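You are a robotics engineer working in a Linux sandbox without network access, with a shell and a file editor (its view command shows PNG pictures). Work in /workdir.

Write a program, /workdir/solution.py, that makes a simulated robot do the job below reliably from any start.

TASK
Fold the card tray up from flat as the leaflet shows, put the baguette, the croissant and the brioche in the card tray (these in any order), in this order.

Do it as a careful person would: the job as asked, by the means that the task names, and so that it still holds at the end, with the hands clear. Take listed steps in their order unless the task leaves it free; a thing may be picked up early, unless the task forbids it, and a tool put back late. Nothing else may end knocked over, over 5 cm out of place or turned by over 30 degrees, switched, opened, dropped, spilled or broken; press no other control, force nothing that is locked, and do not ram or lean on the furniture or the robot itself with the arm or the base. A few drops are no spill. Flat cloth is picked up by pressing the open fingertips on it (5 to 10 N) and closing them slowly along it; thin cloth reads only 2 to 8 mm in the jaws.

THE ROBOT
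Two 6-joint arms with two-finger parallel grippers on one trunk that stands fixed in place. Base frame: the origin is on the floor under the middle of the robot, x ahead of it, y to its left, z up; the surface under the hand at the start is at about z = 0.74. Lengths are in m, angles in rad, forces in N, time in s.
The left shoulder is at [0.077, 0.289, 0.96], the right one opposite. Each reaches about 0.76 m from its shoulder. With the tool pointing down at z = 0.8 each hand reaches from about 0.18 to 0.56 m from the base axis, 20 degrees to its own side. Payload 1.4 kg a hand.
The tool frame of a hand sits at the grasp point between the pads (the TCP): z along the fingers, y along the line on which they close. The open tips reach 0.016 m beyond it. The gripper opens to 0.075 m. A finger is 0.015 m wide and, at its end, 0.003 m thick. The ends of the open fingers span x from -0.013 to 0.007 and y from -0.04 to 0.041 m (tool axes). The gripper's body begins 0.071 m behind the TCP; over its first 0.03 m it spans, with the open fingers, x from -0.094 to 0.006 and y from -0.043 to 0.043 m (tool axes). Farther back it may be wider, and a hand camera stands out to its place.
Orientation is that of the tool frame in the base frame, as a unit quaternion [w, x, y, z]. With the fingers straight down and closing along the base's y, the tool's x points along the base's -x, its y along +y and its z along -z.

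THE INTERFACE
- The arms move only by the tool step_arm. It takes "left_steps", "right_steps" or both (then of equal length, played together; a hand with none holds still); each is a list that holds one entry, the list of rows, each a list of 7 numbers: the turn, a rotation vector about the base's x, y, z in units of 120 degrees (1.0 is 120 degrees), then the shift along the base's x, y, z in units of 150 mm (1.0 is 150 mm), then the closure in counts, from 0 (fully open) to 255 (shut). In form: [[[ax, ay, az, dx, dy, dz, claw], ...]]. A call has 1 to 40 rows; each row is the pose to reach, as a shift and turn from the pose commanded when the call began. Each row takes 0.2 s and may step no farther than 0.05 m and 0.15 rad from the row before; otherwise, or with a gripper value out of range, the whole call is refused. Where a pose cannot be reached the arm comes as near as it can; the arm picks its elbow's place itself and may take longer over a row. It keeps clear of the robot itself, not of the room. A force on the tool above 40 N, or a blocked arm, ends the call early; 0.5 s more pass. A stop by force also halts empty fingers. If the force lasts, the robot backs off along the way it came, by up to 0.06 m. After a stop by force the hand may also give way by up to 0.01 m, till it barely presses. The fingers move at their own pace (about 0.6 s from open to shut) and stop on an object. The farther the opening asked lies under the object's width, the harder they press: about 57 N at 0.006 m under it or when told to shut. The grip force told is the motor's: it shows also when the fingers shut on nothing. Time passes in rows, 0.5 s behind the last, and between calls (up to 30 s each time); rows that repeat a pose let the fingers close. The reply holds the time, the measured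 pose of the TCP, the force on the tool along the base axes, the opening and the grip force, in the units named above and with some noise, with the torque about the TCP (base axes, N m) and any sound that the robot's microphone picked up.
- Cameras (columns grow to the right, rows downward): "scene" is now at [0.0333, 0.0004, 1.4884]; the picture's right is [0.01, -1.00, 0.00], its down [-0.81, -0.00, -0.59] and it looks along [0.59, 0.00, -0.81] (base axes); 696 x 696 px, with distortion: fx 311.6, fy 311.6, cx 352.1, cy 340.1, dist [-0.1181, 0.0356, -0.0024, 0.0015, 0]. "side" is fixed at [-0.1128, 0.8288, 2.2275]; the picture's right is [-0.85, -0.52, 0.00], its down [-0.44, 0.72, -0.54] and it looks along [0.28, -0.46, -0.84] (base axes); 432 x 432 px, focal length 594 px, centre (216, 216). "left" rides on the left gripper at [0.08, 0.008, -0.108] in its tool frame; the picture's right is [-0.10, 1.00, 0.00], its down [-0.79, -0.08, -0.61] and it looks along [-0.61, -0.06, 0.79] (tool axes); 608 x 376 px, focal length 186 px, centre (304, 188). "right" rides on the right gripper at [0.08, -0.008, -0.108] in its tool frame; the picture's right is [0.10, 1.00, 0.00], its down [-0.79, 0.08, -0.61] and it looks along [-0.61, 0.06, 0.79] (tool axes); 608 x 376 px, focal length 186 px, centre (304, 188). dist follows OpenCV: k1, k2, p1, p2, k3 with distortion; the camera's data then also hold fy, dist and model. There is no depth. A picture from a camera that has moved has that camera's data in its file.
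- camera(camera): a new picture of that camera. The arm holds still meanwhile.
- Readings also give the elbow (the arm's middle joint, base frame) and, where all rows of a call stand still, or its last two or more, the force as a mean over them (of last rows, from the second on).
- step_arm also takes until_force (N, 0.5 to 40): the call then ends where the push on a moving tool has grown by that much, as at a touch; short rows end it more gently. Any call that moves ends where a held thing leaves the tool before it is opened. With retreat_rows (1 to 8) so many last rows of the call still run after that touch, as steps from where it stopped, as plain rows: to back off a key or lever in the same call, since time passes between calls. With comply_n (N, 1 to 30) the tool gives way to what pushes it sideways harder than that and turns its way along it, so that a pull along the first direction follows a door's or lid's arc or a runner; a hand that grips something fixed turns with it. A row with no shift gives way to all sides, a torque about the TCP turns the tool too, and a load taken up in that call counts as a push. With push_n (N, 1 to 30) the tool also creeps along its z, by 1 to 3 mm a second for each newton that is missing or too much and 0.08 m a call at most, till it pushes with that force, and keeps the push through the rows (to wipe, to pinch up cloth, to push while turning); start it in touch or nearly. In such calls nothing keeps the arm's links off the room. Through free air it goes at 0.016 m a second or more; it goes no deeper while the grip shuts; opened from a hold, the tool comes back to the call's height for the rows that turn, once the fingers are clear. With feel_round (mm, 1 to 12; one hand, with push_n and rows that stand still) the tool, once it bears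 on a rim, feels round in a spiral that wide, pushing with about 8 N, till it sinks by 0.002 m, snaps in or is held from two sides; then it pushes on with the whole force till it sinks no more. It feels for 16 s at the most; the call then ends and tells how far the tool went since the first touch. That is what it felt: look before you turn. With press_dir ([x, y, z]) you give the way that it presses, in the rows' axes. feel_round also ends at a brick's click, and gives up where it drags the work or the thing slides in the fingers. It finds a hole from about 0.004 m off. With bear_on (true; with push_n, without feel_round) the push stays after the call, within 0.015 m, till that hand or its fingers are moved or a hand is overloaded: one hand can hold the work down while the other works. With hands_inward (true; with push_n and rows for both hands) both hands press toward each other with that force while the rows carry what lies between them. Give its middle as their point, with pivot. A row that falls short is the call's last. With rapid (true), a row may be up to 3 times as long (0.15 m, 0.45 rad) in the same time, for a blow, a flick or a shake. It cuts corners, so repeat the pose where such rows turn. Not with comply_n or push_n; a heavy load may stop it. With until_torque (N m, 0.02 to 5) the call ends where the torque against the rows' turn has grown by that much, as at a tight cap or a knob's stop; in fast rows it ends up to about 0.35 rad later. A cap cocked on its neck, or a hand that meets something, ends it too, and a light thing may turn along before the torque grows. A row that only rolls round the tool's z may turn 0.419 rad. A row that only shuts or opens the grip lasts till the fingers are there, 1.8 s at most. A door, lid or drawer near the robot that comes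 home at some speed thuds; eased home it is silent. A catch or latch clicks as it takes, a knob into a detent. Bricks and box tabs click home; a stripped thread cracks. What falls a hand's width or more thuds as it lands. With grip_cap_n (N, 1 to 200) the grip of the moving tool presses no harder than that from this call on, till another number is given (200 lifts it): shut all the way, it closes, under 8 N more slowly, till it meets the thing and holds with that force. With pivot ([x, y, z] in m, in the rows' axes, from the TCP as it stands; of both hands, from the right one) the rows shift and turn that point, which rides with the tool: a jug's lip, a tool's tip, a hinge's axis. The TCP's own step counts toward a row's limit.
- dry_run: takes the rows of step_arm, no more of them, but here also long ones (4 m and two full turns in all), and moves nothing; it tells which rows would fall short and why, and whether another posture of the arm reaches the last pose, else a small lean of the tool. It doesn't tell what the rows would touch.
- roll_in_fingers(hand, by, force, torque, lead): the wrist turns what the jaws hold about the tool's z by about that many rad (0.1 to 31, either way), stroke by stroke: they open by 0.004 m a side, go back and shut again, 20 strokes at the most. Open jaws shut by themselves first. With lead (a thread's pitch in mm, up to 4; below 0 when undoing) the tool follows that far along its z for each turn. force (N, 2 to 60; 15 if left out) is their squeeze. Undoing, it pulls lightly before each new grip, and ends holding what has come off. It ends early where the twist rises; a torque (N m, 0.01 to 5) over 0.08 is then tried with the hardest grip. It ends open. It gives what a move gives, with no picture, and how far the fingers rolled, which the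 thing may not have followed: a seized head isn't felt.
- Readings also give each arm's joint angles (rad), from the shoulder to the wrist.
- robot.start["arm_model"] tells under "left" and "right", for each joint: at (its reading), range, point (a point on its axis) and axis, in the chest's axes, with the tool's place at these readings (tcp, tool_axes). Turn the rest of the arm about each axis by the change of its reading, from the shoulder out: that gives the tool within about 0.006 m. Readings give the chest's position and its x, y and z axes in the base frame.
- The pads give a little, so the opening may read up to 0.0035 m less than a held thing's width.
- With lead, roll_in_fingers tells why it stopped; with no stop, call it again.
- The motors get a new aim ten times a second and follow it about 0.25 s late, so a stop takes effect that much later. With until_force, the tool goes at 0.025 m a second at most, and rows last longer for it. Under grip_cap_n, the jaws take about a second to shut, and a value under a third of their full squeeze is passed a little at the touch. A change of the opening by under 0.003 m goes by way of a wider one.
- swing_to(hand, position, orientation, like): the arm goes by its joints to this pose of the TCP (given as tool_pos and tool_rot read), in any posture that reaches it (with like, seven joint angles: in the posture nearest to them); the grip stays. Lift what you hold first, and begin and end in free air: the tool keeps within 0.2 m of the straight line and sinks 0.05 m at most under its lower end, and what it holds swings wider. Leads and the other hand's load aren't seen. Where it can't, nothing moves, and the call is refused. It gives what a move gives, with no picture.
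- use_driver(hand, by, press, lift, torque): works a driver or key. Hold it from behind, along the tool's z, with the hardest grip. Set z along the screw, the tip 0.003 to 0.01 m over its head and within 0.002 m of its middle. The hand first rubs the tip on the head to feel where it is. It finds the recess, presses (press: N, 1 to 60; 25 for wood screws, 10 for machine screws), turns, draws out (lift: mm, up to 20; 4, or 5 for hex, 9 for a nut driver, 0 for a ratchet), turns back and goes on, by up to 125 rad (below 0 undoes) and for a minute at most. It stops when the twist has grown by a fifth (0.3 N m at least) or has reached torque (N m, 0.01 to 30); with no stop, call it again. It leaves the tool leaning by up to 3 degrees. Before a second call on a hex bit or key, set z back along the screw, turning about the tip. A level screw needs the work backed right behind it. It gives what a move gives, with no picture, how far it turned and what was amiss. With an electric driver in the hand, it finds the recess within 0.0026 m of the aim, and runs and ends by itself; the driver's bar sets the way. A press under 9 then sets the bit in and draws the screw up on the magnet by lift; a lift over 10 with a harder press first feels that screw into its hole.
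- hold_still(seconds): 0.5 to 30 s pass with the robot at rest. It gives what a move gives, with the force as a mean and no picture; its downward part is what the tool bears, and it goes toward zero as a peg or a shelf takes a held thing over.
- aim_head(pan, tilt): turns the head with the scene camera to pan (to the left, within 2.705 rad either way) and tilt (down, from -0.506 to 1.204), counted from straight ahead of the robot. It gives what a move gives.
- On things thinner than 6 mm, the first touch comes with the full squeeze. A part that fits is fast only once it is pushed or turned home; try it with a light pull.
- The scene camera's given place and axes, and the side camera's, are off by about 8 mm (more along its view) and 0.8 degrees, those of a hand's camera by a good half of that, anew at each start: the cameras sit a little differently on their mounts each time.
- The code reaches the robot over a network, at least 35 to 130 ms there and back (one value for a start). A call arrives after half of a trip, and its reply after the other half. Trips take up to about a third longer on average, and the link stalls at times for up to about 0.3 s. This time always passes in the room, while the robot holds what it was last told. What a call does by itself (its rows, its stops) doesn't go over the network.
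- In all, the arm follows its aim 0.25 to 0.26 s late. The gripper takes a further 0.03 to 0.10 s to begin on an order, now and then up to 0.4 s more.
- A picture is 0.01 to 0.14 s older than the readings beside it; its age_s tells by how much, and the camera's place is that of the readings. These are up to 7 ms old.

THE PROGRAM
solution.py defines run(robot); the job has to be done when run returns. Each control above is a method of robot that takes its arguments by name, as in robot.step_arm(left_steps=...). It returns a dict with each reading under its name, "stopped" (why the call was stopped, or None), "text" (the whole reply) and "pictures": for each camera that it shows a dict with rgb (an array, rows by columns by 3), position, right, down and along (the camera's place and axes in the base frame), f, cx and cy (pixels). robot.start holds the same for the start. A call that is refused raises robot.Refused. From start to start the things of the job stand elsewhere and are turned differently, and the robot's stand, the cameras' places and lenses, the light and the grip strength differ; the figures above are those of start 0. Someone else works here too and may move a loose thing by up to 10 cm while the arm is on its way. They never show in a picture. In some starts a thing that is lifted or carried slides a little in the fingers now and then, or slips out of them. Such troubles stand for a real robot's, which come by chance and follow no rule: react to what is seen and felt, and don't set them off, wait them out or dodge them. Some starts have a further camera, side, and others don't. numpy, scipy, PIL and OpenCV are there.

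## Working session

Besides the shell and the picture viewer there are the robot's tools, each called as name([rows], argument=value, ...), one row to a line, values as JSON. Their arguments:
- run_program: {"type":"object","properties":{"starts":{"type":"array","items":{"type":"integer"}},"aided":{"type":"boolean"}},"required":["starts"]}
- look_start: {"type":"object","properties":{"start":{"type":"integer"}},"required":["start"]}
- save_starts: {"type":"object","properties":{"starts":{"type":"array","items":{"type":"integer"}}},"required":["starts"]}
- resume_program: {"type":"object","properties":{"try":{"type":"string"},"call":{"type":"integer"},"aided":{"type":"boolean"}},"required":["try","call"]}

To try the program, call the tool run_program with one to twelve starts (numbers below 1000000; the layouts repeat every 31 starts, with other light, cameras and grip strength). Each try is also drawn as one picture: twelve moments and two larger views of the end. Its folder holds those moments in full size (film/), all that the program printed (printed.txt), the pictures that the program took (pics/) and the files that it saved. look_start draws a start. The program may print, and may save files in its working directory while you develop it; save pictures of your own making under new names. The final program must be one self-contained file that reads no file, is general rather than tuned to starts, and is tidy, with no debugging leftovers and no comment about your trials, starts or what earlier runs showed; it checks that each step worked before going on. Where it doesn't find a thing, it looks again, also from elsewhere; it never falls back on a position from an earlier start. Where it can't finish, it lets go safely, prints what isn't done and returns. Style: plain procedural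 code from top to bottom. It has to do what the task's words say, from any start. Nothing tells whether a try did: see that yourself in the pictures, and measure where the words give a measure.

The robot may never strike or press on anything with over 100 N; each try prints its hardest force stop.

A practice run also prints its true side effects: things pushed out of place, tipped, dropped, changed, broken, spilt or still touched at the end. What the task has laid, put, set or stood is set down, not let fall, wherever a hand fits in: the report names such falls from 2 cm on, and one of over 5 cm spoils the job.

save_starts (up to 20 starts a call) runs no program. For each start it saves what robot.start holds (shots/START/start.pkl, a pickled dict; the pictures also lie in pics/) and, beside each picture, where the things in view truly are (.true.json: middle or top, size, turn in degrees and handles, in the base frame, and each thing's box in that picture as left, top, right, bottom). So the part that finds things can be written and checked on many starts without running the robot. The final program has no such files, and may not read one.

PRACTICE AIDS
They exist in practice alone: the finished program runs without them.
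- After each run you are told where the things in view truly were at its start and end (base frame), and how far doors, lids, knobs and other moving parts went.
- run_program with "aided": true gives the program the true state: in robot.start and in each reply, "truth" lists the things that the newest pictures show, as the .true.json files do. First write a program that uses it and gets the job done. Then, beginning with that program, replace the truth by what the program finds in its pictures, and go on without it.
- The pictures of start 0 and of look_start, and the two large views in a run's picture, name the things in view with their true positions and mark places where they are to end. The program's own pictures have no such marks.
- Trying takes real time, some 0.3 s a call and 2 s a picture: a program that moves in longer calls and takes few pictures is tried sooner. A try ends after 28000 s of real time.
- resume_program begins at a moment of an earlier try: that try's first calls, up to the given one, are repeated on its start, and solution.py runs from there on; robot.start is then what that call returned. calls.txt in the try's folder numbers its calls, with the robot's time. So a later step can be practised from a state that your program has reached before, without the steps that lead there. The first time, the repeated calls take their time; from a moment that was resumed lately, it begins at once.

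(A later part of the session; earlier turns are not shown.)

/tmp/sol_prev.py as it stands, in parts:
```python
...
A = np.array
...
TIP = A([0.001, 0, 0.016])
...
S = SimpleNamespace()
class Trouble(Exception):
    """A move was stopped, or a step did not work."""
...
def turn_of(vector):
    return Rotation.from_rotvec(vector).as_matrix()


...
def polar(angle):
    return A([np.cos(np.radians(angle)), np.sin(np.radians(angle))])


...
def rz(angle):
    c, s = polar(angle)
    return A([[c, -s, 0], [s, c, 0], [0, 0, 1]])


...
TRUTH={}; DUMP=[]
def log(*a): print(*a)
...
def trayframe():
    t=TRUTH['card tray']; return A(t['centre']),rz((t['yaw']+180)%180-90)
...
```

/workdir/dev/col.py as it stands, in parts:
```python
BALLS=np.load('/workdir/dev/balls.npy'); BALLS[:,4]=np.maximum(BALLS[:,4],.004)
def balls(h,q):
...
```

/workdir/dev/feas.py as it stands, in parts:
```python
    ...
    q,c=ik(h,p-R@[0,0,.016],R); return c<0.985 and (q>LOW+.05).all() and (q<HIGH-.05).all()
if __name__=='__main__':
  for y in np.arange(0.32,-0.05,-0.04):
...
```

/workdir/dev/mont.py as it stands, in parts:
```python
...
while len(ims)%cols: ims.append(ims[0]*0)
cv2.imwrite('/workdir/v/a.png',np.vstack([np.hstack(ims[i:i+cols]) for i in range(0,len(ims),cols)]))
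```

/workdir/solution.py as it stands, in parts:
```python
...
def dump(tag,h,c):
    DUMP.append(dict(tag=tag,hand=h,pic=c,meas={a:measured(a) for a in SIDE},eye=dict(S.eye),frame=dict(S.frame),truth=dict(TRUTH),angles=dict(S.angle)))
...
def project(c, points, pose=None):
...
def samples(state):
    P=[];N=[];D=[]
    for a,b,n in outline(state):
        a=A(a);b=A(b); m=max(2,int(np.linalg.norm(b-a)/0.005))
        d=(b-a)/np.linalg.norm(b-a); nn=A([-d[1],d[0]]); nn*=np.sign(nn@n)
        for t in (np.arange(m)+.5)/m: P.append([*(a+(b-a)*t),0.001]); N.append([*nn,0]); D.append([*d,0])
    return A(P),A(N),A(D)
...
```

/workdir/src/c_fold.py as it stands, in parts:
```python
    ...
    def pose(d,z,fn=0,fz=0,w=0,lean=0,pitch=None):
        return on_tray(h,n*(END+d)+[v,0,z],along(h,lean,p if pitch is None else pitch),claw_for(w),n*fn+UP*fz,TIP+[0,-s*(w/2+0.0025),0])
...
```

```bash
cd /workdir; cat > dev/ov.py <<'E'
import sys,pickle,glob; sys.path.insert(0,'/workdir')
exec(open('/workdir/solution.py').read())
run=glob.glob(f'/workdir/runs/{sys.argv[1]}*')[0]; D=pickle.load(open(run+'/dump.pkl','rb'))
if len(sys.argv)==2:
    for i,d in enumerate(D): print(i,d['tag'],d['hand'],d['meas'][d['hand']][0] if d['hand'] else '')
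    sys.exit()
ims=[]
for i in map(int,sys.argv[2:]):
    d=D[i]; h=d['hand']; c=d['pic']; im=c['rgb'][...,::-1].copy(); p,R=d['meas'][h]; Rh,th=d['eye'][h]; o,T=D[i+1]['frame'][h]
    RT=(Rh@R.T@T,T.T@(p+R@th-o)); P,N,_=samples({('wall',1),('wall',-1)})
    for q in project(c,P,RT): cv2.circle(im,(int(q[0]),int(q[1])),1,(0,0,255),-1)
    cv2.putText(im,f'{i} {h}',(3,14),0,.5,(0,0,255),1); ims.append(im)
if len(ims)%2: ims.append(ims[0]*0)
cv2.imwrite('/workdir/v/a.png',np.vstack([np.hstack(ims[i:i+2]) for i in range(0,len(ims),2)]))
E
python3 dev/ov.py 043 | tail -22
```

```text
19 locate left [0.3844 0.2446 0.8379]
20 locate right [ 0.3966 -0.0438  0.8364]
21 locate right [0.3539 0.0449 0.7942]
22 locate left [0.5348 0.1146 0.8121]
23 locate left [0.5359 0.118  0.7826]
24 scene None 
25 locate right [0.3989 0.0603 0.8043]
26 locate left [0.4299 0.2709 0.8402]
27 locate right [0.3978 0.0317 0.8116]
28 locate left [0.3621 0.2692 0.8448]
29 locate left [0.3986 0.1437 0.8085]
30 locate right [ 0.4329 -0.0672  0.8471]
31 locate left [0.4031 0.131  0.8116]
32 locate right [ 0.3673 -0.0776  0.8433]
33 scene None 
34 locate left [0.4021 0.1438 0.8102]
35 locate right [ 0.3886 -0.1308  0.8182]
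36 flap right [ 0.3948 -0.0195  0.835 ]
37 flap right [ 0.3895 -0.0305  0.7832]
38 flap right [ 0.3846 -0.0447  0.7629]
39 flap right [ 0.3946 -0.023   0.7677]
40 scene None 
```

```bash
cd /workdir; python3 dev/ov.py 043 23 26 28 30 32 35; python3 -c "
import pickle,cv2,numpy as np
D=pickle.load(open('runs/043_start1/dump.pkl','rb'))
cv2.imwrite('v/b.png',np.hstack([cv2.resize(D[i]['pic']['rgb'][270:500,170:460,::-1],None,fx=2.4,fy=2.4,interpolation=cv2.INTER_CUBIC) for i in (24,33)]))"
```

```text
(no output)
```

View /workdir/v/a.png

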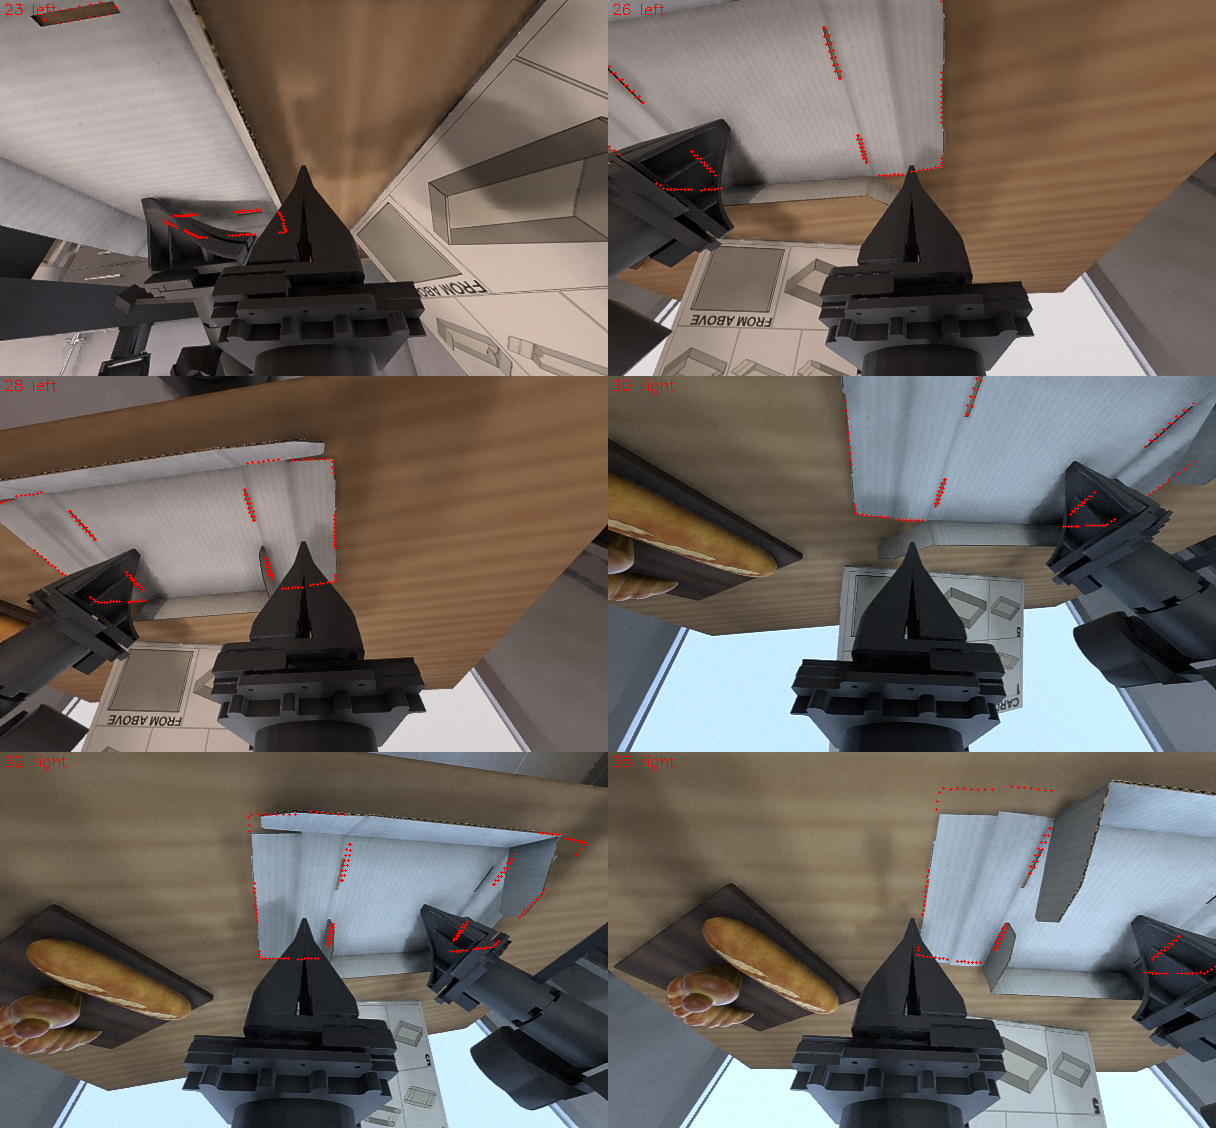

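View /workdir/v/b.png

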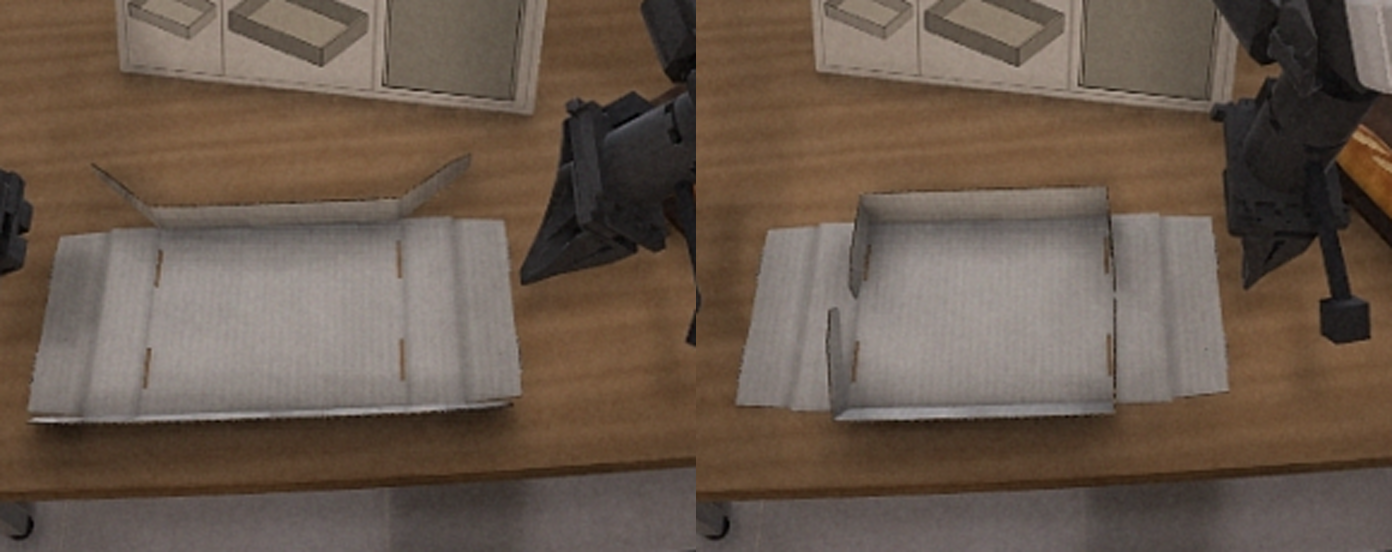

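```bash
cd /workdir; cat dev/sur.py dev/t3.py; python3 -c "
import pickle
s=pickle.load(open('shots/2/start.pkl','rb')); print(s.keys()); print({k:v for k,v in s['pictures']['left'].items() if k!='rgb'})
D=pickle.load(open('runs/043_start1/dump.pkl','rb'))
for k,v in D[33]['truth'].items(): print(k,{a:b for a,b in v.items() if a!='name'})
" | cut -c1-420
```

```text
TABLE=0.74
PX,X0,Y0,NX,NY=0.0025,1.0,0.8,360,600
def cell(p): return (A([X0,Y0])-A(p)[...,:2])/PX
def spot(ij): return A([X0,Y0])-A(ij)*PX
def topview(c,z=TABLE):
    """the picture laid on the level z: rows run toward the robot, columns to its right"""
    xy=spot(np.moveaxis(np.mgrid[:NX,:NY],0,-1)); uv=proj(c,np.dstack([xy,np.full((NX,NY),z)])).astype(np.float32)
    return cv2.remap(c['rgb'],uv[...,0],uv[...,1],cv2.INTER_LINEAR).astype(np.float32)
QUARTER=A([(0.1327,0),(0.1327,0.108),(0.1271,0.168),(0.114,0.1933),(0.084,0.1933),(0.084,0.2026),(0,0.2026)])
BLANK=np.vstack([QUARTER,QUARTER[::-1]*[-1,1],-QUARTER,QUARTER[::-1]*[1,-1]])
BOARD=A([(1,1),(-1,1),(-1,-1),(1,-1)])*[0.12,0.105]
def turned(poly,yaw): return poly@rz(yaw)[:2,:2].T
def stencil(poly,size):
    m=np.zeros((size,size),np.uint8); cv2.fillPoly(m,[np.int32((size//2-poly[:,::-1]/PX)*16)],1,shift=4); return m
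def search(value,poly,yaws,rim,depth):
    """place and turn at which value is highest just inside the outline against just outside it"""
    size=2*int(np.linalg.norm(poly,axis=1).max()/PX+rim+2)+1; best=(-9,)
    for yaw in yaws:
        m=stencil(turned(poly,yaw),size); out=cv2.dilate(m,disk(rim))-m; band=m-cv2.erode(m,disk(depth))
        s=cv2.filter2D(value,-1,band/band.sum()-out/out.sum(),borderType=cv2.BORDER_REPLICATE)
        ij=np.unravel_index(s.argmax(),s.shape)
        if s[ij]>best[0]: best=float(s[ij]),spot(ij),yaw
    return best
def disk(r): return cv2.getStructuringElement(cv2.MORPH_ELLIPSE,(2*r+1,2*r+1))
def find_blank(top):
    card=np.clip(np.log((top[...,2]+8)/(np.median(top[100:280,150:450,2])+8)),0,0.7)
    s,p,yaw=search(card,BLANK,range(-90,90,6),5,6)
    return search(card,BLANK,np.arange(yaw-5,yaw+5.1),3,3)
def woodness(top,white):
    t=top/white; return (t[...,0]-t[...,2])/(t[...,0]+t[...,2]+0.05)
def find_edge(wood):
    """x of the table's front edge"""
    w=np.clip(wood,0,0.3)[:,170:470]; step=(w[:-6]-w[6:]); rows=np.sort(step,1)[:,120:280].mean(1); rows[:220]=0
    return spot([rows.argmax()+3,0])[0],rows.max()
def find_board(top,white):
    red=np.log(top[...,0]+5); wood=woodness(top,white)>0.3; level=np.median(red[wood])
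    dark=np.clip(level-red,0.1,0.6)*(woodness(top,white)>0.03); bright=np.clip(level-red,0.1,0.6)
    s,p,yaw=search(np.float32(dark+bright)/2,BOARD,range(0,180,5),5,5)
    return search(np.float32(dark+bright)/2,BOARD,np.arange(yaw-4,yaw+4.1),3,3)
def card_white(top,p,yaw):
    ij=cell(p+turned(np.random.default_rng(0).uniform(-1,1,(2000,2))*[0.11,0.19],yaw)).astype(int); v=top[np.clip(ij[:,0],0,NX-1),np.clip(ij[:,1],0,NY-1)]
    return np.median(v[v.sum(1)>=np.percentile(v.sum(1),60)],0)
import json,glob,pickle,sys
for f in ('akin','lib1','vis0','sur'): exec(open(f'dev/{f}.py').read())
ims=[];res={}
for s in range(31):
    T={}
    for f in glob.glob(f'shots/{s}/pics/*.true.json'):
        for t in json.load(open(f))['things']: T[t['name']]=t
    c=pickle.load(open(f'shots/{s}/start.pkl','rb'))['pictures']['scene']; top=topview(c)
    sc,p,yaw=find_blank(top); w=card_white(top,p,yaw); e,es=find_edge(woodness(top,w)); bs,bp,by=find_board(topview(c,0.752),w)
    t=T['card tray']; b=T.get('wooden bread board'); res[s]=(p,yaw,e,bp,by)
    print(s,'%.2f'%sc,np.round((p-t['centre'][:2])*1000),round(yaw-((t['yaw']+180)%180-90)),'edge %.3f %.2f'%(e,es),'board %.2f'%bs,bp,by,b and (np.round((bp-b['centre'][:2])*1000),round((by-b['yaw']+90)%180-90)))
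    im=np.uint8(top[...,::-1]).copy()
    for poly in (p+turned(BLANK,yaw),bp+turned(BOARD,by),A([(e,.7),(e,-.6)])): cv2.polylines(im,[np.int32(cell(poly)[:,::-1])],True,(0,255,0),2)
    ims.append(cv2.resize(im[60:],None,fx=.42,fy=.42,interpolation=cv2.INTER_AREA))
pickle.dump(res,open('dev/lay.pkl','wb'))
while len(ims)%6: ims.append(ims[0]*0)
cv2.imwrite('v/a.png',np.vstack([np.hstack(ims[i:i+6]) for i in range(0,len(ims),6)]))
dict_keys(['stopped', 'text', 't', 'left_tool_pos', 'left_tool_rot', 'left_wrist_force', 'left_wrist_torque', 'left_opening', 'left_gripper_force', 'left_joint angles', 'left_elbow', 'right_tool_pos', 'right_tool_rot', 'right_wrist_force', 'right_wrist_torque', 'right_opening', 'right_gripper_force', 'right_joint angles', 'right_elbow', 'chest position', 'chest axes', 'head pan, tilt', 'pictures', 'arm_model'])
{'position': array([0.1805, 0.0899, 1.1102]), 'right': array([ 0.1045,  0.9945, -0.0122]), 'down': array([ 0.7899, -0.0755,  0.6086]), 'along': array([ 0.6043, -0.0732, -0.7934]), 'f': 186.5, 'cx': 304.0, 'cy': 188.0, 'age_s': 0.042}
card tray {'centre': [0.408, 0.092, 0.741], 'size': [0.221, 0.177, 0.002], 'yaw': -91.0, 'tilt': 0, 'foot_top_z': [0.74, 0.742]}
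baguette {'centre': [0.496, -0.276, 0.77], 'size': [0.044, 0.18, 0.037], 'yaw': -59.0, 'tilt': 0, 'foot_top_z': [0.752, 0.789]}
card tray inside {'top': [0.412, 0.092, 0.742], 'size': [0.182, 0.151], 'yaw': -91.0}
croissant {'centre': [0.587, -0.426, 0.771], 'size': [0.051, 0.111, 0.037], 'yaw': -59.0, 'tilt': 0, 'foot_top_z': [0.752, 0.789]}
brioche {'centre': [0.515, -0.365, 0.78], 'size': [0.055, 0.055, 0.056], 'yaw': -59.0, 'tilt': 0, 'foot_top_z': [0.752, 0.808]}
card tray front wall {'centre': [0.308, 0.094, 0.76], 'moves': 'turns', 'axis': [0.02, 1.0, 0.0], 'pivot': [0.319, 0.094, 0.741], 'now': 58.2, 'shut_open': [90.0, 0.0]}
card tray right front ear {'centre': [0.34, -0.017, 0.779], 'handles': [[0.373, -0.019, 0.795]], 'moves': 'turns', 'axis': [-0.53, 0.01, 0.85], 'pivot': [0.305, -0.014, 0.76], 'now': 87.5, 'shut_open': [90.0, 0.0]}
card tray right outer wall {'centre': [0.405, -0.041, 0.741], 'moves': 'turns', 'axis': [-1.0, 0.02, 0.0], 'pivot': [0.406, -0.019, 0.741], 'now': 0.1, 'shut_open': [90.0, 0.0]}
card tray right wall top {'centre': [0.405, -0.065, 0.741], 'moves': 'turns', 'axis': [-1.0, 0.02, 0.0], 'pivot': [0.405, -0.063, 0.741], 'now': 0.3, 'shut_open': [90.0, 0.0]}
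card tray right inner wall {'centre': [0.404, -0.089, 0.741], 'handles': [[0.404, -0.103, 0.741]], 'moves': 'turns', 'axis': [-1.0, 0.02, 0.0], 'pivot': [0.405, -0.067, 0.741], 'now': -0.0, 'shut_open': [90.0, 0.0]}
card tray left front ear {'centre': [0.344, 0.204, 0.779], 'handles': [[0.378, 0.205, 0.795]], 'moves': 'turns', 'axis': [0.53, -0.01, -0.85], 'pivot': [0.309, 0.202, 0.76], 'now': 87.0, 'shut_open': [90.0, 0.0]}
card tray left outer wall {'centre': [0.41, 0.225, 0.741], 'moves': 'turns', 'axis': [1.0, -0.02, 0.0], 'pivot': [0.41, 0.203, 0.741], 'now': 0.2, 'shut_open': [90.0, 0.0]}
card tray left wall top {'centre': [0.411, 0.249, 0.741], 'moves': 'turns', 'axis': [1.0, -0.02, 0.0], 'pivot': [0.411, 0.247, 0.741], 'now': 0.2, 'shut_open': [90.0, 0.0]}
card tray back wall {'centre': [0.498, 0.09, 0.763], 'moves': 'turns', 'axis': [-0.02, -1.0, 0.0], 'pivot': [0.496, 0.09, 0.741], 'now': 84.8, 'shut_open': [90.0, 0.0]}
card tray right back ear {'centre': [0.457, -0.019, 0.765], 'handles': [[0.419, -0.02, 0.764]], 'moves': 'turns', 'axis': [-0.09, 0.0, -1.0], 'pivot': [0.496, -0.018, 0.763], 'now': 87.4, 'shut_open': [90.0, 0.0]}
card tray left inner wall {'centre': [0.411, 0.273, 0.741], 'handles': [[0.411, 0.287, 0.742]], 'moves': 'turns', 'axis': [1.0, -0.02, 0.0], 'pivot': [0.411, 0.252, 0.741], 'now': 0.4, 'shut_open': [90.0, 0.0]}
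wooden bread board {'centre': [0.542, -0.351, 0.746], 'size': [0.24, 0.21, 0.012], 'yaw': -59.0, 'tilt': 0, 'foot_top_z': [0.74, 0.752]}
card tray left back ear {'centre': [0.461, 0.2, 0.765], 'handles': [[0.424, 0.2, 0.764]], 'moves': 'turns', 'axis': [0.09, 0.0, 1.0], 'pivot': [0.5, 0.199, 0.763], 'now': 89.8, 'shut_open': [90.0, 0.0]}
card tray leaflet {'centre': [0.735, 0.046, 0.873], 'size': [0.42, 0.193, 0.265], 'yaw': -101.0, 'tilt': 0, 'foot_top_z': [0.74, 1.005]}
```

```bash
cd /workdir; cat > src/b_see.py <<'E'
# ---------------------------------------------------------------- the tray's shape

# Creases: long walls at v = WALL, ears at u = EAR, end walls at u = END, their tops and inner walls beyond.
WALL, EAR, END, TOP, INNER = 0.0885, 0.1084, 0.1108, 0.1548, 0.1597
HEIGHT, FLAP = 0.0442, 0.0918


def outline(corners, a=1, b=1):
    """Points 4 mm apart round a panel of the flat blank."""
    corners = A(corners) * [a, b]
    sides = [np.linspace(p, q, int(np.linalg.norm(q - p) / 0.004) + 1, endpoint=False)
             for p, q in zip(corners, np.roll(corners, -1, 0))]
    return np.insert(np.vstack(sides), 2, 0.001, axis=1)


def oblong(v0, v1, u0, u1):
    return [(v0, u0), (v1, u0), (v1, u1), (v0, u1)]


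def make_panels():
    """Each panel's outline and its creases (name, axis, side, place), from the outermost to the base."""
    ear = [(0.091, EAR), (0.1311, EAR), (0.1271, 0.168), (0.114, 0.1933), (0.095, 0.1933), (0.091, 0.189)]
    panels = {'base': (outline(oblong(-WALL, WALL, -END, END)), [])}
    for a, b in product((1, -1), repeat=2):
        wall, outer, top = (('wall', a), 0, a, WALL), (('outer', b), 1, b, END), (('top', b), 1, b, TOP)
        panels['slot', a, b] = outline(oblong(0.029, 0.066, 0.1043, 0.1083), a, b), []
        panels['wall', a] = outline(oblong(WALL, WALL + HEIGHT, -EAR, EAR), a), [wall]
        panels['ear', a, b] = outline(ear, a, b), [(('ear', a, b), 1, b, EAR), wall]
        panels['outer', b] = outline(oblong(-0.0895, 0.0895, END, TOP), 1, b), [outer]
        panels['top', b] = outline(oblong(-0.0875, 0.0875, TOP, INNER), 1, b), [top, outer]
        panels['inner', b] = (outline([(-0.087, INNER), (0.087, INNER), (0.0839, 0.2026), (-0.0839, 0.2026)], 1, b),
                              [(('inner', b), 1, b, INNER), top, outer])
    return dict(sorted(panels.items(), key=lambda item: len(item[1][1])))


PANELS = make_panels()


def folded(name, angles):
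    points, creases = PANELS[name][0].copy(), PANELS[name][1]
    for crease, axis, side, place in creases:
        (c, s), out, z = polar(angles.get(crease, 0)), side * points[:, axis] - place, points[:, 2]
        points[:, axis], points[:, 2] = side * (place + c * out - s * z), s * out + c * z
    return points


# ---------------------------------------------------------------- seeing

def camera_pose(c):
    U, _, V = np.linalg.svd(A([c['right'], c['down'], c['along']], float))
    return U @ V, A(c['position'], float)


def project(c, points, pose=None):
    R, t = pose or camera_pose(c)
    X = (A(points) - t) @ R.T
    depth = np.maximum(X[..., 2], 1e-3)
    x, y = np.clip(X[..., 0] / depth, -3, 3), np.clip(X[..., 1] / depth, -3, 3)
    if 'dist' in c:
        k1, k2, p1, p2, k3 = c['dist']
        r2 = x * x + y * y
        g = 1 + r2 * (k1 + r2 * (k2 + r2 * k3))
        x, y = x * g + 2 * p1 * x * y + p2 * (r2 + 2 * x * x), y * g + p1 * (r2 + 2 * y * y) + 2 * p2 * x * y
    return np.stack([c['cx'] + c['f'] * x, c['cy'] + c.get('fy', c['f']) * y], -1)


def sample(image, at, outside=0):
    return map_coordinates(image, [at[..., 1], at[..., 0]], order=1, cval=outside)


def silhouette(c, pose, angles, border=0):
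    mask = np.zeros(A(c['rgb'].shape[:2]) + 2 * border, np.uint8)
    for name in PANELS:
        corners = np.int32((project(c, folded(name, angles), pose) + border) * 16)
        cv2.fillPoly(mask, [corners], int(name[0] != 'slot'), shift=4)
    return mask.astype(np.float32)


def white_of(rgb, mask):
    inside = rgb[mask > 0].astype(np.float32)
    if len(inside) < 200:
        raise Trouble('the tray is not in view')
    return np.median(inside[inside[:, 2] >= np.percentile(inside[:, 2], 70)], 0)


def warmth(tint):
    return (tint[..., 0] - tint[..., 2]) / (tint[..., 0] + tint[..., 2] + 0.05)


def materials(rgb, white):
    """How much each pixel looks like card and like wood, and a level that steps from the one to the other."""
    tint = rgb / white
    wood = np.clip((warmth(tint) - 0.07) / 0.08, 0, 1)
    return (1 - wood) * np.clip((tint[..., 2] - 0.3) / 0.15, 0, 1), wood, tint[..., 2] - 0.45 * tint[..., 0]


def slide(c, pose, angles, evidence, reach):
    """The camera's pose, turned so that the tray's silhouette covers the most card and the least wood."""
    mask = cv2.resize(silhouette(c, pose, angles, reach), None, fx=0.5, fy=0.5, interpolation=cv2.INTER_AREA)
    score = cv2.matchTemplate(mask, cv2.resize(evidence, None, fx=0.5, fy=0.5), cv2.TM_CCORR)
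    shift = 2 * A(cv2.minMaxLoc(score)[3]) - reach
    return turn_of(A([shift[1], -shift[0], 0]) / c['f'] * 0.8) @ pose[0], pose[1]


def edges(c, pose, angles, wood, level, reach):
    """For points on the silhouette: which they are, where the card's edge is seen, and its normal."""
    mask = silhouette(c, pose, angles)
    shape = [folded(name, angles) for name in PANELS]
    points, ahead = np.vstack(shape), np.vstack([np.roll(part, -1, 0) for part in shape])
    at, way = project(c, points, pose), project(c, ahead, pose) - project(c, points, pose)
    way /= np.linalg.norm(way, axis=1, keepdims=True) + 1e-9
    normal = way[:, ::-1] * [1, -1]
    side = np.round(sample(mask, at - 2 * normal, np.nan) - sample(mask, at + 2 * normal, np.nan))
    index = np.nonzero((abs(side) == 1) & ((points - pose[1]) @ pose[0][2] > 0.03))[0]
    at, way, normal = at[index], way[index], normal[index] * side[index, None]
    steps = np.arange(-reach - 1.5, reach + 1.6, 0.5)
    line = at[:, None] + steps[:, None] * normal[:, None]
    profile = sum(sample(level, line + k * way[:, None], np.nan) for k in (-1, 0, 1)) / 3
    drop = np.nan_to_num(profile[:, :-4] - profile[:, 4:]) * (sample(wood, line + normal[:, None])[:, 4:] > 0.4)
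    rows, best = np.arange(len(index)), np.clip(drop.argmax(1), 1, drop.shape[1] - 2)
    a, b, d = (drop[rows, best + k] for k in (-1, 0, 1))
    offset = steps[best + 2] + 0.25 * np.clip((a - d) / np.minimum(a - 2 * b + d, -1e-6), -2, 2)
    good = b > 0.08
    return index[good], (at + offset[:, None] * normal)[good], normal[good]


def fit_tray(c, pose, pivot, spread, reach):
    """The camera's pose in the tray frame, or None. spread: how far it may turn about the pivot and shift."""
    angles = dict(S.angle)
    loose = [name for name in angles if name[0] in ('wall', 'ear') and abs(angles[name]) > 3]
    card, wood, level = materials(c['rgb'], white_of(c['rgb'], silhouette(c, pose, angles)))

    def guess(x):
        Q = turn_of(x[:3])
        return (pose[0] @ Q.T, pivot + Q @ (pose[1] - pivot) + x[3:6]), {
            **angles, **{name: angles[name] + change for name, change in zip(loose, x[6:])}}

    def misses(x):
        view, bent = guess(x)
        points = np.vstack([folded(name, bent) for name in PANELS])[index]
        return np.sum((project(c, points, view) - seen) * normal, 1)

    def cost(x):
        miss = misses(x) / max(width / 6, 0.5)
        return np.r_[np.sign(miss) * np.sqrt(np.log1p(miss ** 2)), x / scale]

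    scale = np.r_[spread, [5] * len(loose)]
    x, view = np.zeros(len(scale)), slide(c, pose, angles, np.float32(0.4 * card - wood), reach)
    for width in (10, 8, 6, 4, 2.5):
        index, seen, normal = edges(c, view, guess(x)[1], wood, level, width)
        x = least_squares(cost, x, x_scale=scale, max_nfev=12).x
        view = guess(x)[0]
    mask = cv2.erode(silhouette(c, *guess(x)), np.ones((5, 5)))
    log('   fit',(abs(misses(x)) < 1).sum(),len(index),round(float((mask * wood).sum() / (mask * card).sum()),3),np.degrees(x[:3]).round(1),(x[3:6]*1000).round(1),x[6:].round())
    S.dbg=guess(x),seen
    return view if (abs(misses(x)) < 1).sum() >= 30 and (mask * wood).sum() < 0.06 * (mask * card).sum() else None

E
cat > dev/v1.py <<'E'
import sys,pickle,glob,time
for f in ('a_arm','dbg','b_see'): exec(open(f'/workdir/src/{f}.py').read())
def true_angles(T):
    g=lambda n:T.get('card tray '+n,{}).get('now',0); r={}
    for a,an in((1,'back'),(-1,'front')):
        r['wall',a]=g(an+' wall')
        for b,bn in((1,'left'),(-1,'right')):
            r['ear',a,b]=g(f'{bn} {an} ear'); r['outer',b]=g(bn+' outer wall'); r['top',b]=g(bn+' wall top'); r['inner',b]=g(bn+' inner wall')
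    return r
if __name__=='__main__':
  run=glob.glob(f'/workdir/runs/{sys.argv[1]}*')[0]; D=pickle.load(open(run+'/dump.pkl','rb')); ims=[]; rng=np.random.default_rng(0)
  for i in list(map(int,sys.argv[2:])) or range(len(D)):
    d=D[i]; h=d['hand']; c=d['pic']
    if d['tag']!='locate': continue
    TRUTH.update(d['truth']); p,R=d['meas'][h]; Rh,th=d['eye'][h]; o0,T0=trayframe(); out=[]; print(i,h)
    for k in range(3):
        o=o0+k*rng.normal(0,.005,3)*[1,1,.4]; T=rz(k*rng.normal(0,1.5))@T0
        S.angle={n:a+(abs(a)>3)*k*rng.normal(0,4) for n,a in true_angles(d['truth']).items()}
        t0=time.time(); v=fit_tray(c,(Rh@R.T@T,T.T@(p+R@th-o)),T.T@(p-o),[.04]*3+[.008]*3,40)
        out.append(v and np.round((v[1]+v[0].T@Rh@(TIP-th))*1000,1))
    print('      tip',*out,np.round(T0.T@(p+R@TIP-o0)*1000,1),'%.1fs'%(time.time()-t0))
    im=c['rgb'][...,::-1].copy(); (v,an),seen=S.dbg
    for n in PANELS: cv2.polylines(im,[np.int32(project(c,folded(n,an),v)*16)],True,(0,255,0),1,shift=4)
    for q in seen: cv2.circle(im,(int(q[0]),int(q[1])),1,(0,0,255),-1)
    cv2.putText(im,f'{i} {h}',(3,14),0,.5,(0,0,255),1); ims.append(im)
  ims=ims[-6:]
  if len(ims)%2: ims.append(ims[0]*0)
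  cv2.imwrite('/workdir/v/a.png',np.vstack([np.hstack(ims[i:i+2]) for i in range(0,len(ims),2)]))
E
python3 dev/v1.py 043 0 2 10 11 12 13 21 22 25 27 29 31 34 23 26 28 30 32 35 | grep -v "^   fit" ; python3 dev/v1.py 043 23 26 28 30 32 35 | grep fit
```

```text
0 left
      tip [-0.7 19.8 58.3] [-0.7 19.8 58.3] [-0.7 19.8 58.3] [ 0.4 19.8 57.9] 0.2s
2 left
      tip [ -7.3 136.5  80.9] [ -7.3 136.5  80.9] [ -7.3 136.5  80.9] [ -9.3 134.7  78.7] 0.2s
10 right
      tip [ 11.2 -41.   56.7] [ 11.2 -41.   56.7] [ 11.2 -41.   56.7] [ 13.4 -36.8  51.5] 0.2s
11 left
      tip [-140.1   59.3   52.9] [-142.8   59.8   53.4] [-116.7   38.3   59.3] [-149.1   51.2   50.7] 0.2s
12 left
      tip [-154.    52.1   22.9] None [-144.8   31.8   18.6] [-155.8   56.    20.5] 0.4s
13 left
      tip [ -9.8 142.3  76.7] [ -9.8 142.3  76.7] [ -9.8 142.3  76.7] [-10.1 142.5  75.3] 0.3s
21 right
      tip [-52.4 -48.8  47.7] [-52.4 -48.8  47.7] [-52.4 -48.8  47.7] [-48.7 -45.6  41.9] 0.2s
22 left
      tip [131.3  16.7  28.7] [129.7  13.3  44.5] [132.5  15.   28.8] [131.   10.3  55.7] 0.3s
25 right
      tip [ -7.2 -36.5  50.6] [ -7.2 -36.5  50.6] [ -7.2 -36.5  50.6] [ -4.8 -35.6  48.6] 0.4s
27 right
      tip [ -7.  -64.2  58. ] [ -7.  -64.2  58. ] [ -7.1 -64.1  58. ] [ -5.5 -63.2  55.8] 0.4s
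29 left
      tip [-10.6  47.5  53.7] [-10.6  47.5  53.7] [-10.7  47.4  53.8] [-11.6  45.8  53. ] 0.5s
31 left
      tip [-5.7 34.5 56.8] [-5.7 34.4 56.8] [-5.7 34.5 56.8] [-7.1 33.2 56.1] 0.3s
34 left
      tip [-6.3 46.5 55.2] [-6.3 46.5 55.2] [-6.3 46.5 55.2] [-8.3 45.  54.7] 0.4s
23 left
      tip [128.8   9.2  26.8] [135.   10.4  33.3] [123.8  24.7  -0.7] [132.2  12.7  26.2] 0.3s
26 left
      tip [ 24.7 170.2  84.5] [ 24.6 170.2  84.5] [ 24.7 170.2  84.5] [ 23.5 169.2  83.2] 0.4s
28 left
      tip [-40.1 168.9  89.1] [-40.2 168.8  89.1] [-40.1 168.9  89. ] [-41.4 168.2  87.8] 0.2s
30 right
      tip [  30.3 -155.2   93.8] [  30.7 -155.2   93.8] [  30.  -155.1   93.9] [  31.4 -155.5   90.7] 0.3s
32 right
      tip [ -41.9 -163.7   87.7] [ -41.9 -163.7   87.7] [ -41.9 -163.7   87.7] [ -38.5 -167.    86.4] 0.3s
35 right
      tip [ -17.4 -219.1   61.3] [ -17.3 -219.1   61.5] [ -17.4 -219.2   61.1] [ -16.5 -223.7   61.2] 0.4s
   fit 60 62 0.009 [ 1.8  1.7 -3.1] [-2.7 -4.   0.7] [5. 0.]
   fit 60 65 0.002 [ 0.5 -2.6 -1. ] [ 1.4 -0.5  7.3] [-2.  1.]
   fit 32 46 0.032 [ 5.4 -0.7 -3.4] [ -9.4   7.7 -34. ] [-1.  3.]
   fit 172 211 0.001 [-0.3 -1.4 -1.8] [0.8 1.1 1.3] [-0.  0.  0.  0.]
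   fit 172 210 0.001 [-0.4 -1.5  0.2] [-3.6  0.7  4.5] [-3.  9.  0.  0.]
   fit 174 208 0.001 [-0.3 -1.5 -5. ] [12.9 -6.1 -0.2] [10. -4.  0.  0.]
   fit 280 305 0.001 [-0.2 -1.7 -1.8] [0.9 0.7 1.3] [ 1. -0.  3. -1.]
   fit 278 305 0.001 [-0.2 -1.6 -3. ] [3.9 2.5 2.7] [-5.  0.  0.  2.]
   fit 279 304 0.001 [-0.3 -1.6 -1. ] [ -7.3 -10.   -2.9] [-2.  0. -6. -4.]
   fit 151 176 0.002 [ 2.  -1.6  2. ] [-1.4 -0.3  3. ] [ 1.  0.  1. -0. -1.]
   fit 151 177 0.002 [ 2.  -1.7  1.6] [ 0.1 -1.9  1.9] [-7.  0. -3. -2. -2.]
   fit 140 166 0.002 [ 2.  -1.5  1.3] [-18.1   9.2  -4.8] [ 2. -0. -3.  3.  5.]
   fit 228 251 0.0 [ 2.6 -2.1  1.8] [-3.8  2.6  1.2] [-0.  0. -0. -1.  1.]
   fit 229 251 0.0 [ 2.6 -2.2  5.3] [4.3 7.  1.4] [ 3. -0.  0.  7.  4.]
   fit 229 251 0.0 [ 2.6 -2.   1.3] [-10.4  16.4   5.3] [ 4.  0. -0.  7. 26.]
   fit 152 168 0.007 [ 2.8 -1.9  1.1] [-1.4  3.8  0.1] [ 1.  0. -0.  0.  0.  0.]
   fit 152 168 0.007 [ 2.8 -2.   4.6] [ 9.   3.3 -1.6] [ 3.  0. -0.  3.  0.  0.]
   fit 150 157 0.007 [ 2.9 -3.6  1.2] [-10.7  -9.4  -7.3] [  2.  -0.  -0.  -1.   0. -10.]
```

View /workdir/v/a.png

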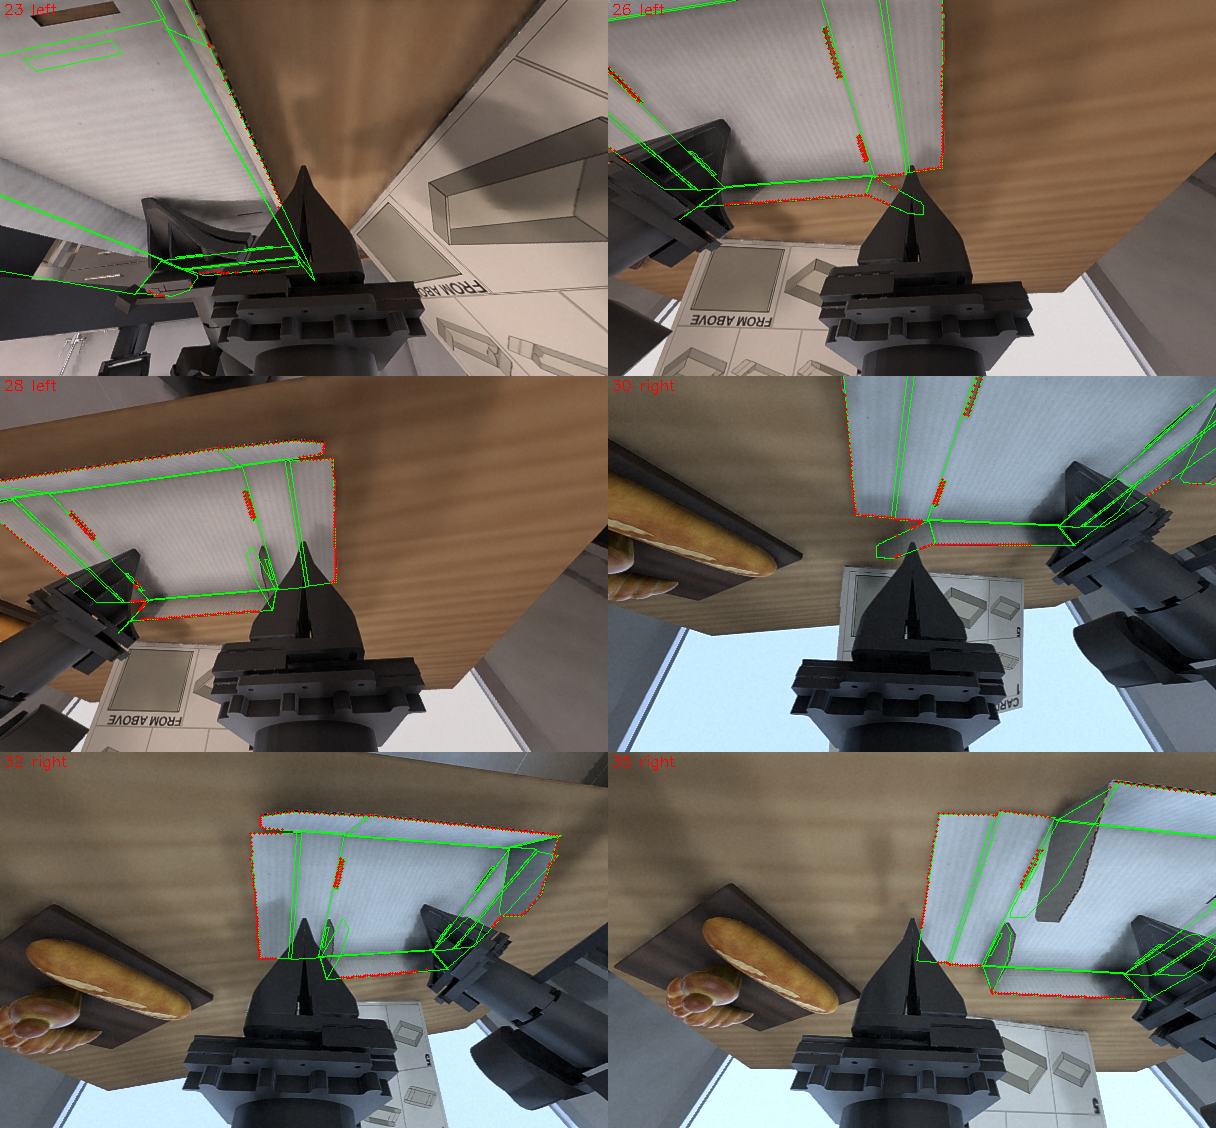

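```bash
cd /workdir; cat > dev/l2.py <<'E'
import json,glob,pickle,numpy as np
lay=pickle.load(open('dev/lay.pkl','rb'))
for s in range(31):
    T={}
    for f in glob.glob(f'shots/{s}/pics/*.true.json'):
        for t in json.load(open(f))['things']: T[t['name']]=t
    t=T['card tray']; l=T.get('card tray leaflet'); b=T.get('wooden bread board'); e=lay[s][2]
    a=np.radians((l['yaw']+180)%180-90); n=np.array([np.cos(a),np.sin(a)]); f=np.array(l['centre'][:2])-0.0965*n; w=np.array([-n[1],n[0]])*0.21
    print(s,'edge %.2f'%e,'tray',t['centre'][:2],round((t['yaw']+180)%180-90),'leaf foot',(f+w).round(2),(f-w).round(2),'board',b and (b['centre'][:2],b['yaw']),[k for k in T if 'card tray' not in k and k not in('baguette','croissant','brioche','wooden bread board')])
E
python3 dev/l2.py
```

```text
Traceback (most recent call last):
  File "/workdir/dev/l2.py", line 8, in <module>
    a=np.radians((l['yaw']+180)%180-90); n=np.array([np.cos(a),np.sin(a)]); f=np.array(l['centre'][:2])-0.0965*n; w=np.array([-n[1],n[0]])*0.21
                  ~^^^^^^^
TypeError: 'NoneType' object is not subscriptable
```

```bash
cd /workdir; sed -i "s/^    a=np.radians/    l=l or dict(yaw=-90,centre=[9,9])\n    a=np.radians/" dev/l2.py; python3 dev/l2.py; python3 dev/t3.py >/dev/null 2>&1; ls -la v
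```

```text
0 edge 0.25 tray [0.397, 0.194] -11 leaf foot [8.9  9.21] [8.9  8.79] board ([0.465, -0.233], -10.0) []
1 edge 0.24 tray [0.413, 0.098] 6 leaf foot [8.9  9.21] [8.9  8.79] board None []
2 edge 0.25 tray [0.482, 0.202] -5 leaf foot [8.9  9.21] [8.9  8.79] board ([0.463, -0.238], -121.0) []
3 edge 0.26 tray [0.419, 0.308] -14 leaf foot [8.9  9.21] [8.9  8.79] board None []
4 edge 0.30 tray [0.522, 0.214] -15 leaf foot [8.9  9.21] [8.9  8.79] board None []
5 edge 0.35 tray [0.48, 0.07] 7 leaf foot [8.9  9.21] [8.9  8.79] board None []
6 edge 0.26 tray [0.498, 0.243] 25 leaf foot [8.9  9.21] [8.9  8.79] board None []
7 edge 0.31 tray [0.507, 0.244] 27 leaf foot [8.9  9.21] [8.9  8.79] board ([0.469, -0.224], 167.0) []
8 edge 0.30 tray [0.503, 0.098] 2 leaf foot [8.9  9.21] [8.9  8.79] board None []
9 edge 0.25 tray [0.427, 0.175] -6 leaf foot [8.9  9.21] [8.9  8.79] board None []
10 edge 0.25 tray [0.423, 0.191] 1 leaf foot [8.9  9.21] [8.9  8.79] board None []
11 edge 0.19 tray [0.407, 0.211] -25 leaf foot [8.9  9.21] [8.9  8.79] board ([0.377, -0.237], 28.0) []
12 edge 0.26 tray [0.428, 0.195] -15 leaf foot [8.9  9.21] [8.9  8.79] board ([0.469, -0.194], 21.0) []
13 edge 0.24 tray [0.461, 0.179] -29 leaf foot [8.9  9.21] [8.9  8.79] board ([0.42, -0.228], 3.0) []
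14 edge 0.25 tray [0.397, 0.146] -14 leaf foot [8.9  9.21] [8.9  8.79] board ([0.433, -0.244], -107.0) []
15 edge 0.30 tray [0.513, 0.246] -23 leaf foot [8.9  9.21] [8.9  8.79] board ([0.556, -0.34], 157.0) []
16 edge 0.30 tray [0.471, 0.235] 14 leaf foot [8.9  9.21] [8.9  8.79] board None []
17 edge 0.24 tray [0.447, 0.291] -31 leaf foot [0.63 0.34] [ 0.61 -0.08] board ([0.548, -0.268], -163.0) []
18 edge 0.26 tray [0.434, 0.227] 10 leaf foot [8.9  9.21] [8.9  8.79] board None []
19 edge 0.30 tray [0.473, 0.135] -30 leaf foot [8.9  9.21] [8.9  8.79] board None []
20 edge 0.20 tray [0.389, 0.123] 7 leaf foot [8.9  9.21] [8.9  8.79] board ([0.494, -0.301], 173.0) []
21 edge 0.25 tray [0.416, 0.199] -9 leaf foot [8.9  9.21] [8.9  8.79] board ([0.491, -0.241], 3.0) []
22 edge 0.21 tray [0.374, 0.143] -32 leaf foot [8.9  9.21] [8.9  8.79] board None []
23 edge 0.32 tray [0.502, 0.284] -8 leaf foot [8.9  9.21] [8.9  8.79] board ([0.489, -0.06], 98.0) []
24 edge 0.35 tray [0.517, 0.196] -20 leaf foot [8.9  9.21] [8.9  8.79] board ([0.55, -0.273], -19.0) []
25 edge 0.20 tray [0.36, 0.242] 19 leaf foot [8.9  9.21] [8.9  8.79] board ([0.441, -0.254], 31.0) []
26 edge 0.26 tray [0.43, 0.119] -13 leaf foot [8.9  9.21] [8.9  8.79] board ([0.451, -0.347], -89.0) []
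27 edge 0.35 tray [0.529, 0.374] -7 leaf foot [8.9  9.21] [8.9  8.79] board None []
28 edge 0.29 tray [0.447, 0.168] -9 leaf foot [8.9  9.21] [8.9  8.79] board None []
29 edge 0.36 tray [0.523, 0.311] 26 leaf foot [8.9  9.21] [8.9  8.79] board None []
30 edge 0.24 tray [0.422, 0.143] 27 leaf foot [8.9  9.21] [8.9  8.79] board None []
total 8528
drwxr-xr-x  2 agent agent    4096 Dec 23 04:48 .
drwxr-xr-x 10 agent agent    4096 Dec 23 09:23 ..
-rw-r--r--  1 agent agent 1527014 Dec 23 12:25 a.png
-rw-r--r--  1 agent agent  837153 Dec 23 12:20 b.png
-rw-r--r--  1 agent agent 3309614 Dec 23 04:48 m0.png
-rw-r--r--  1 agent agent 3042000 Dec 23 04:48 m1.png
```

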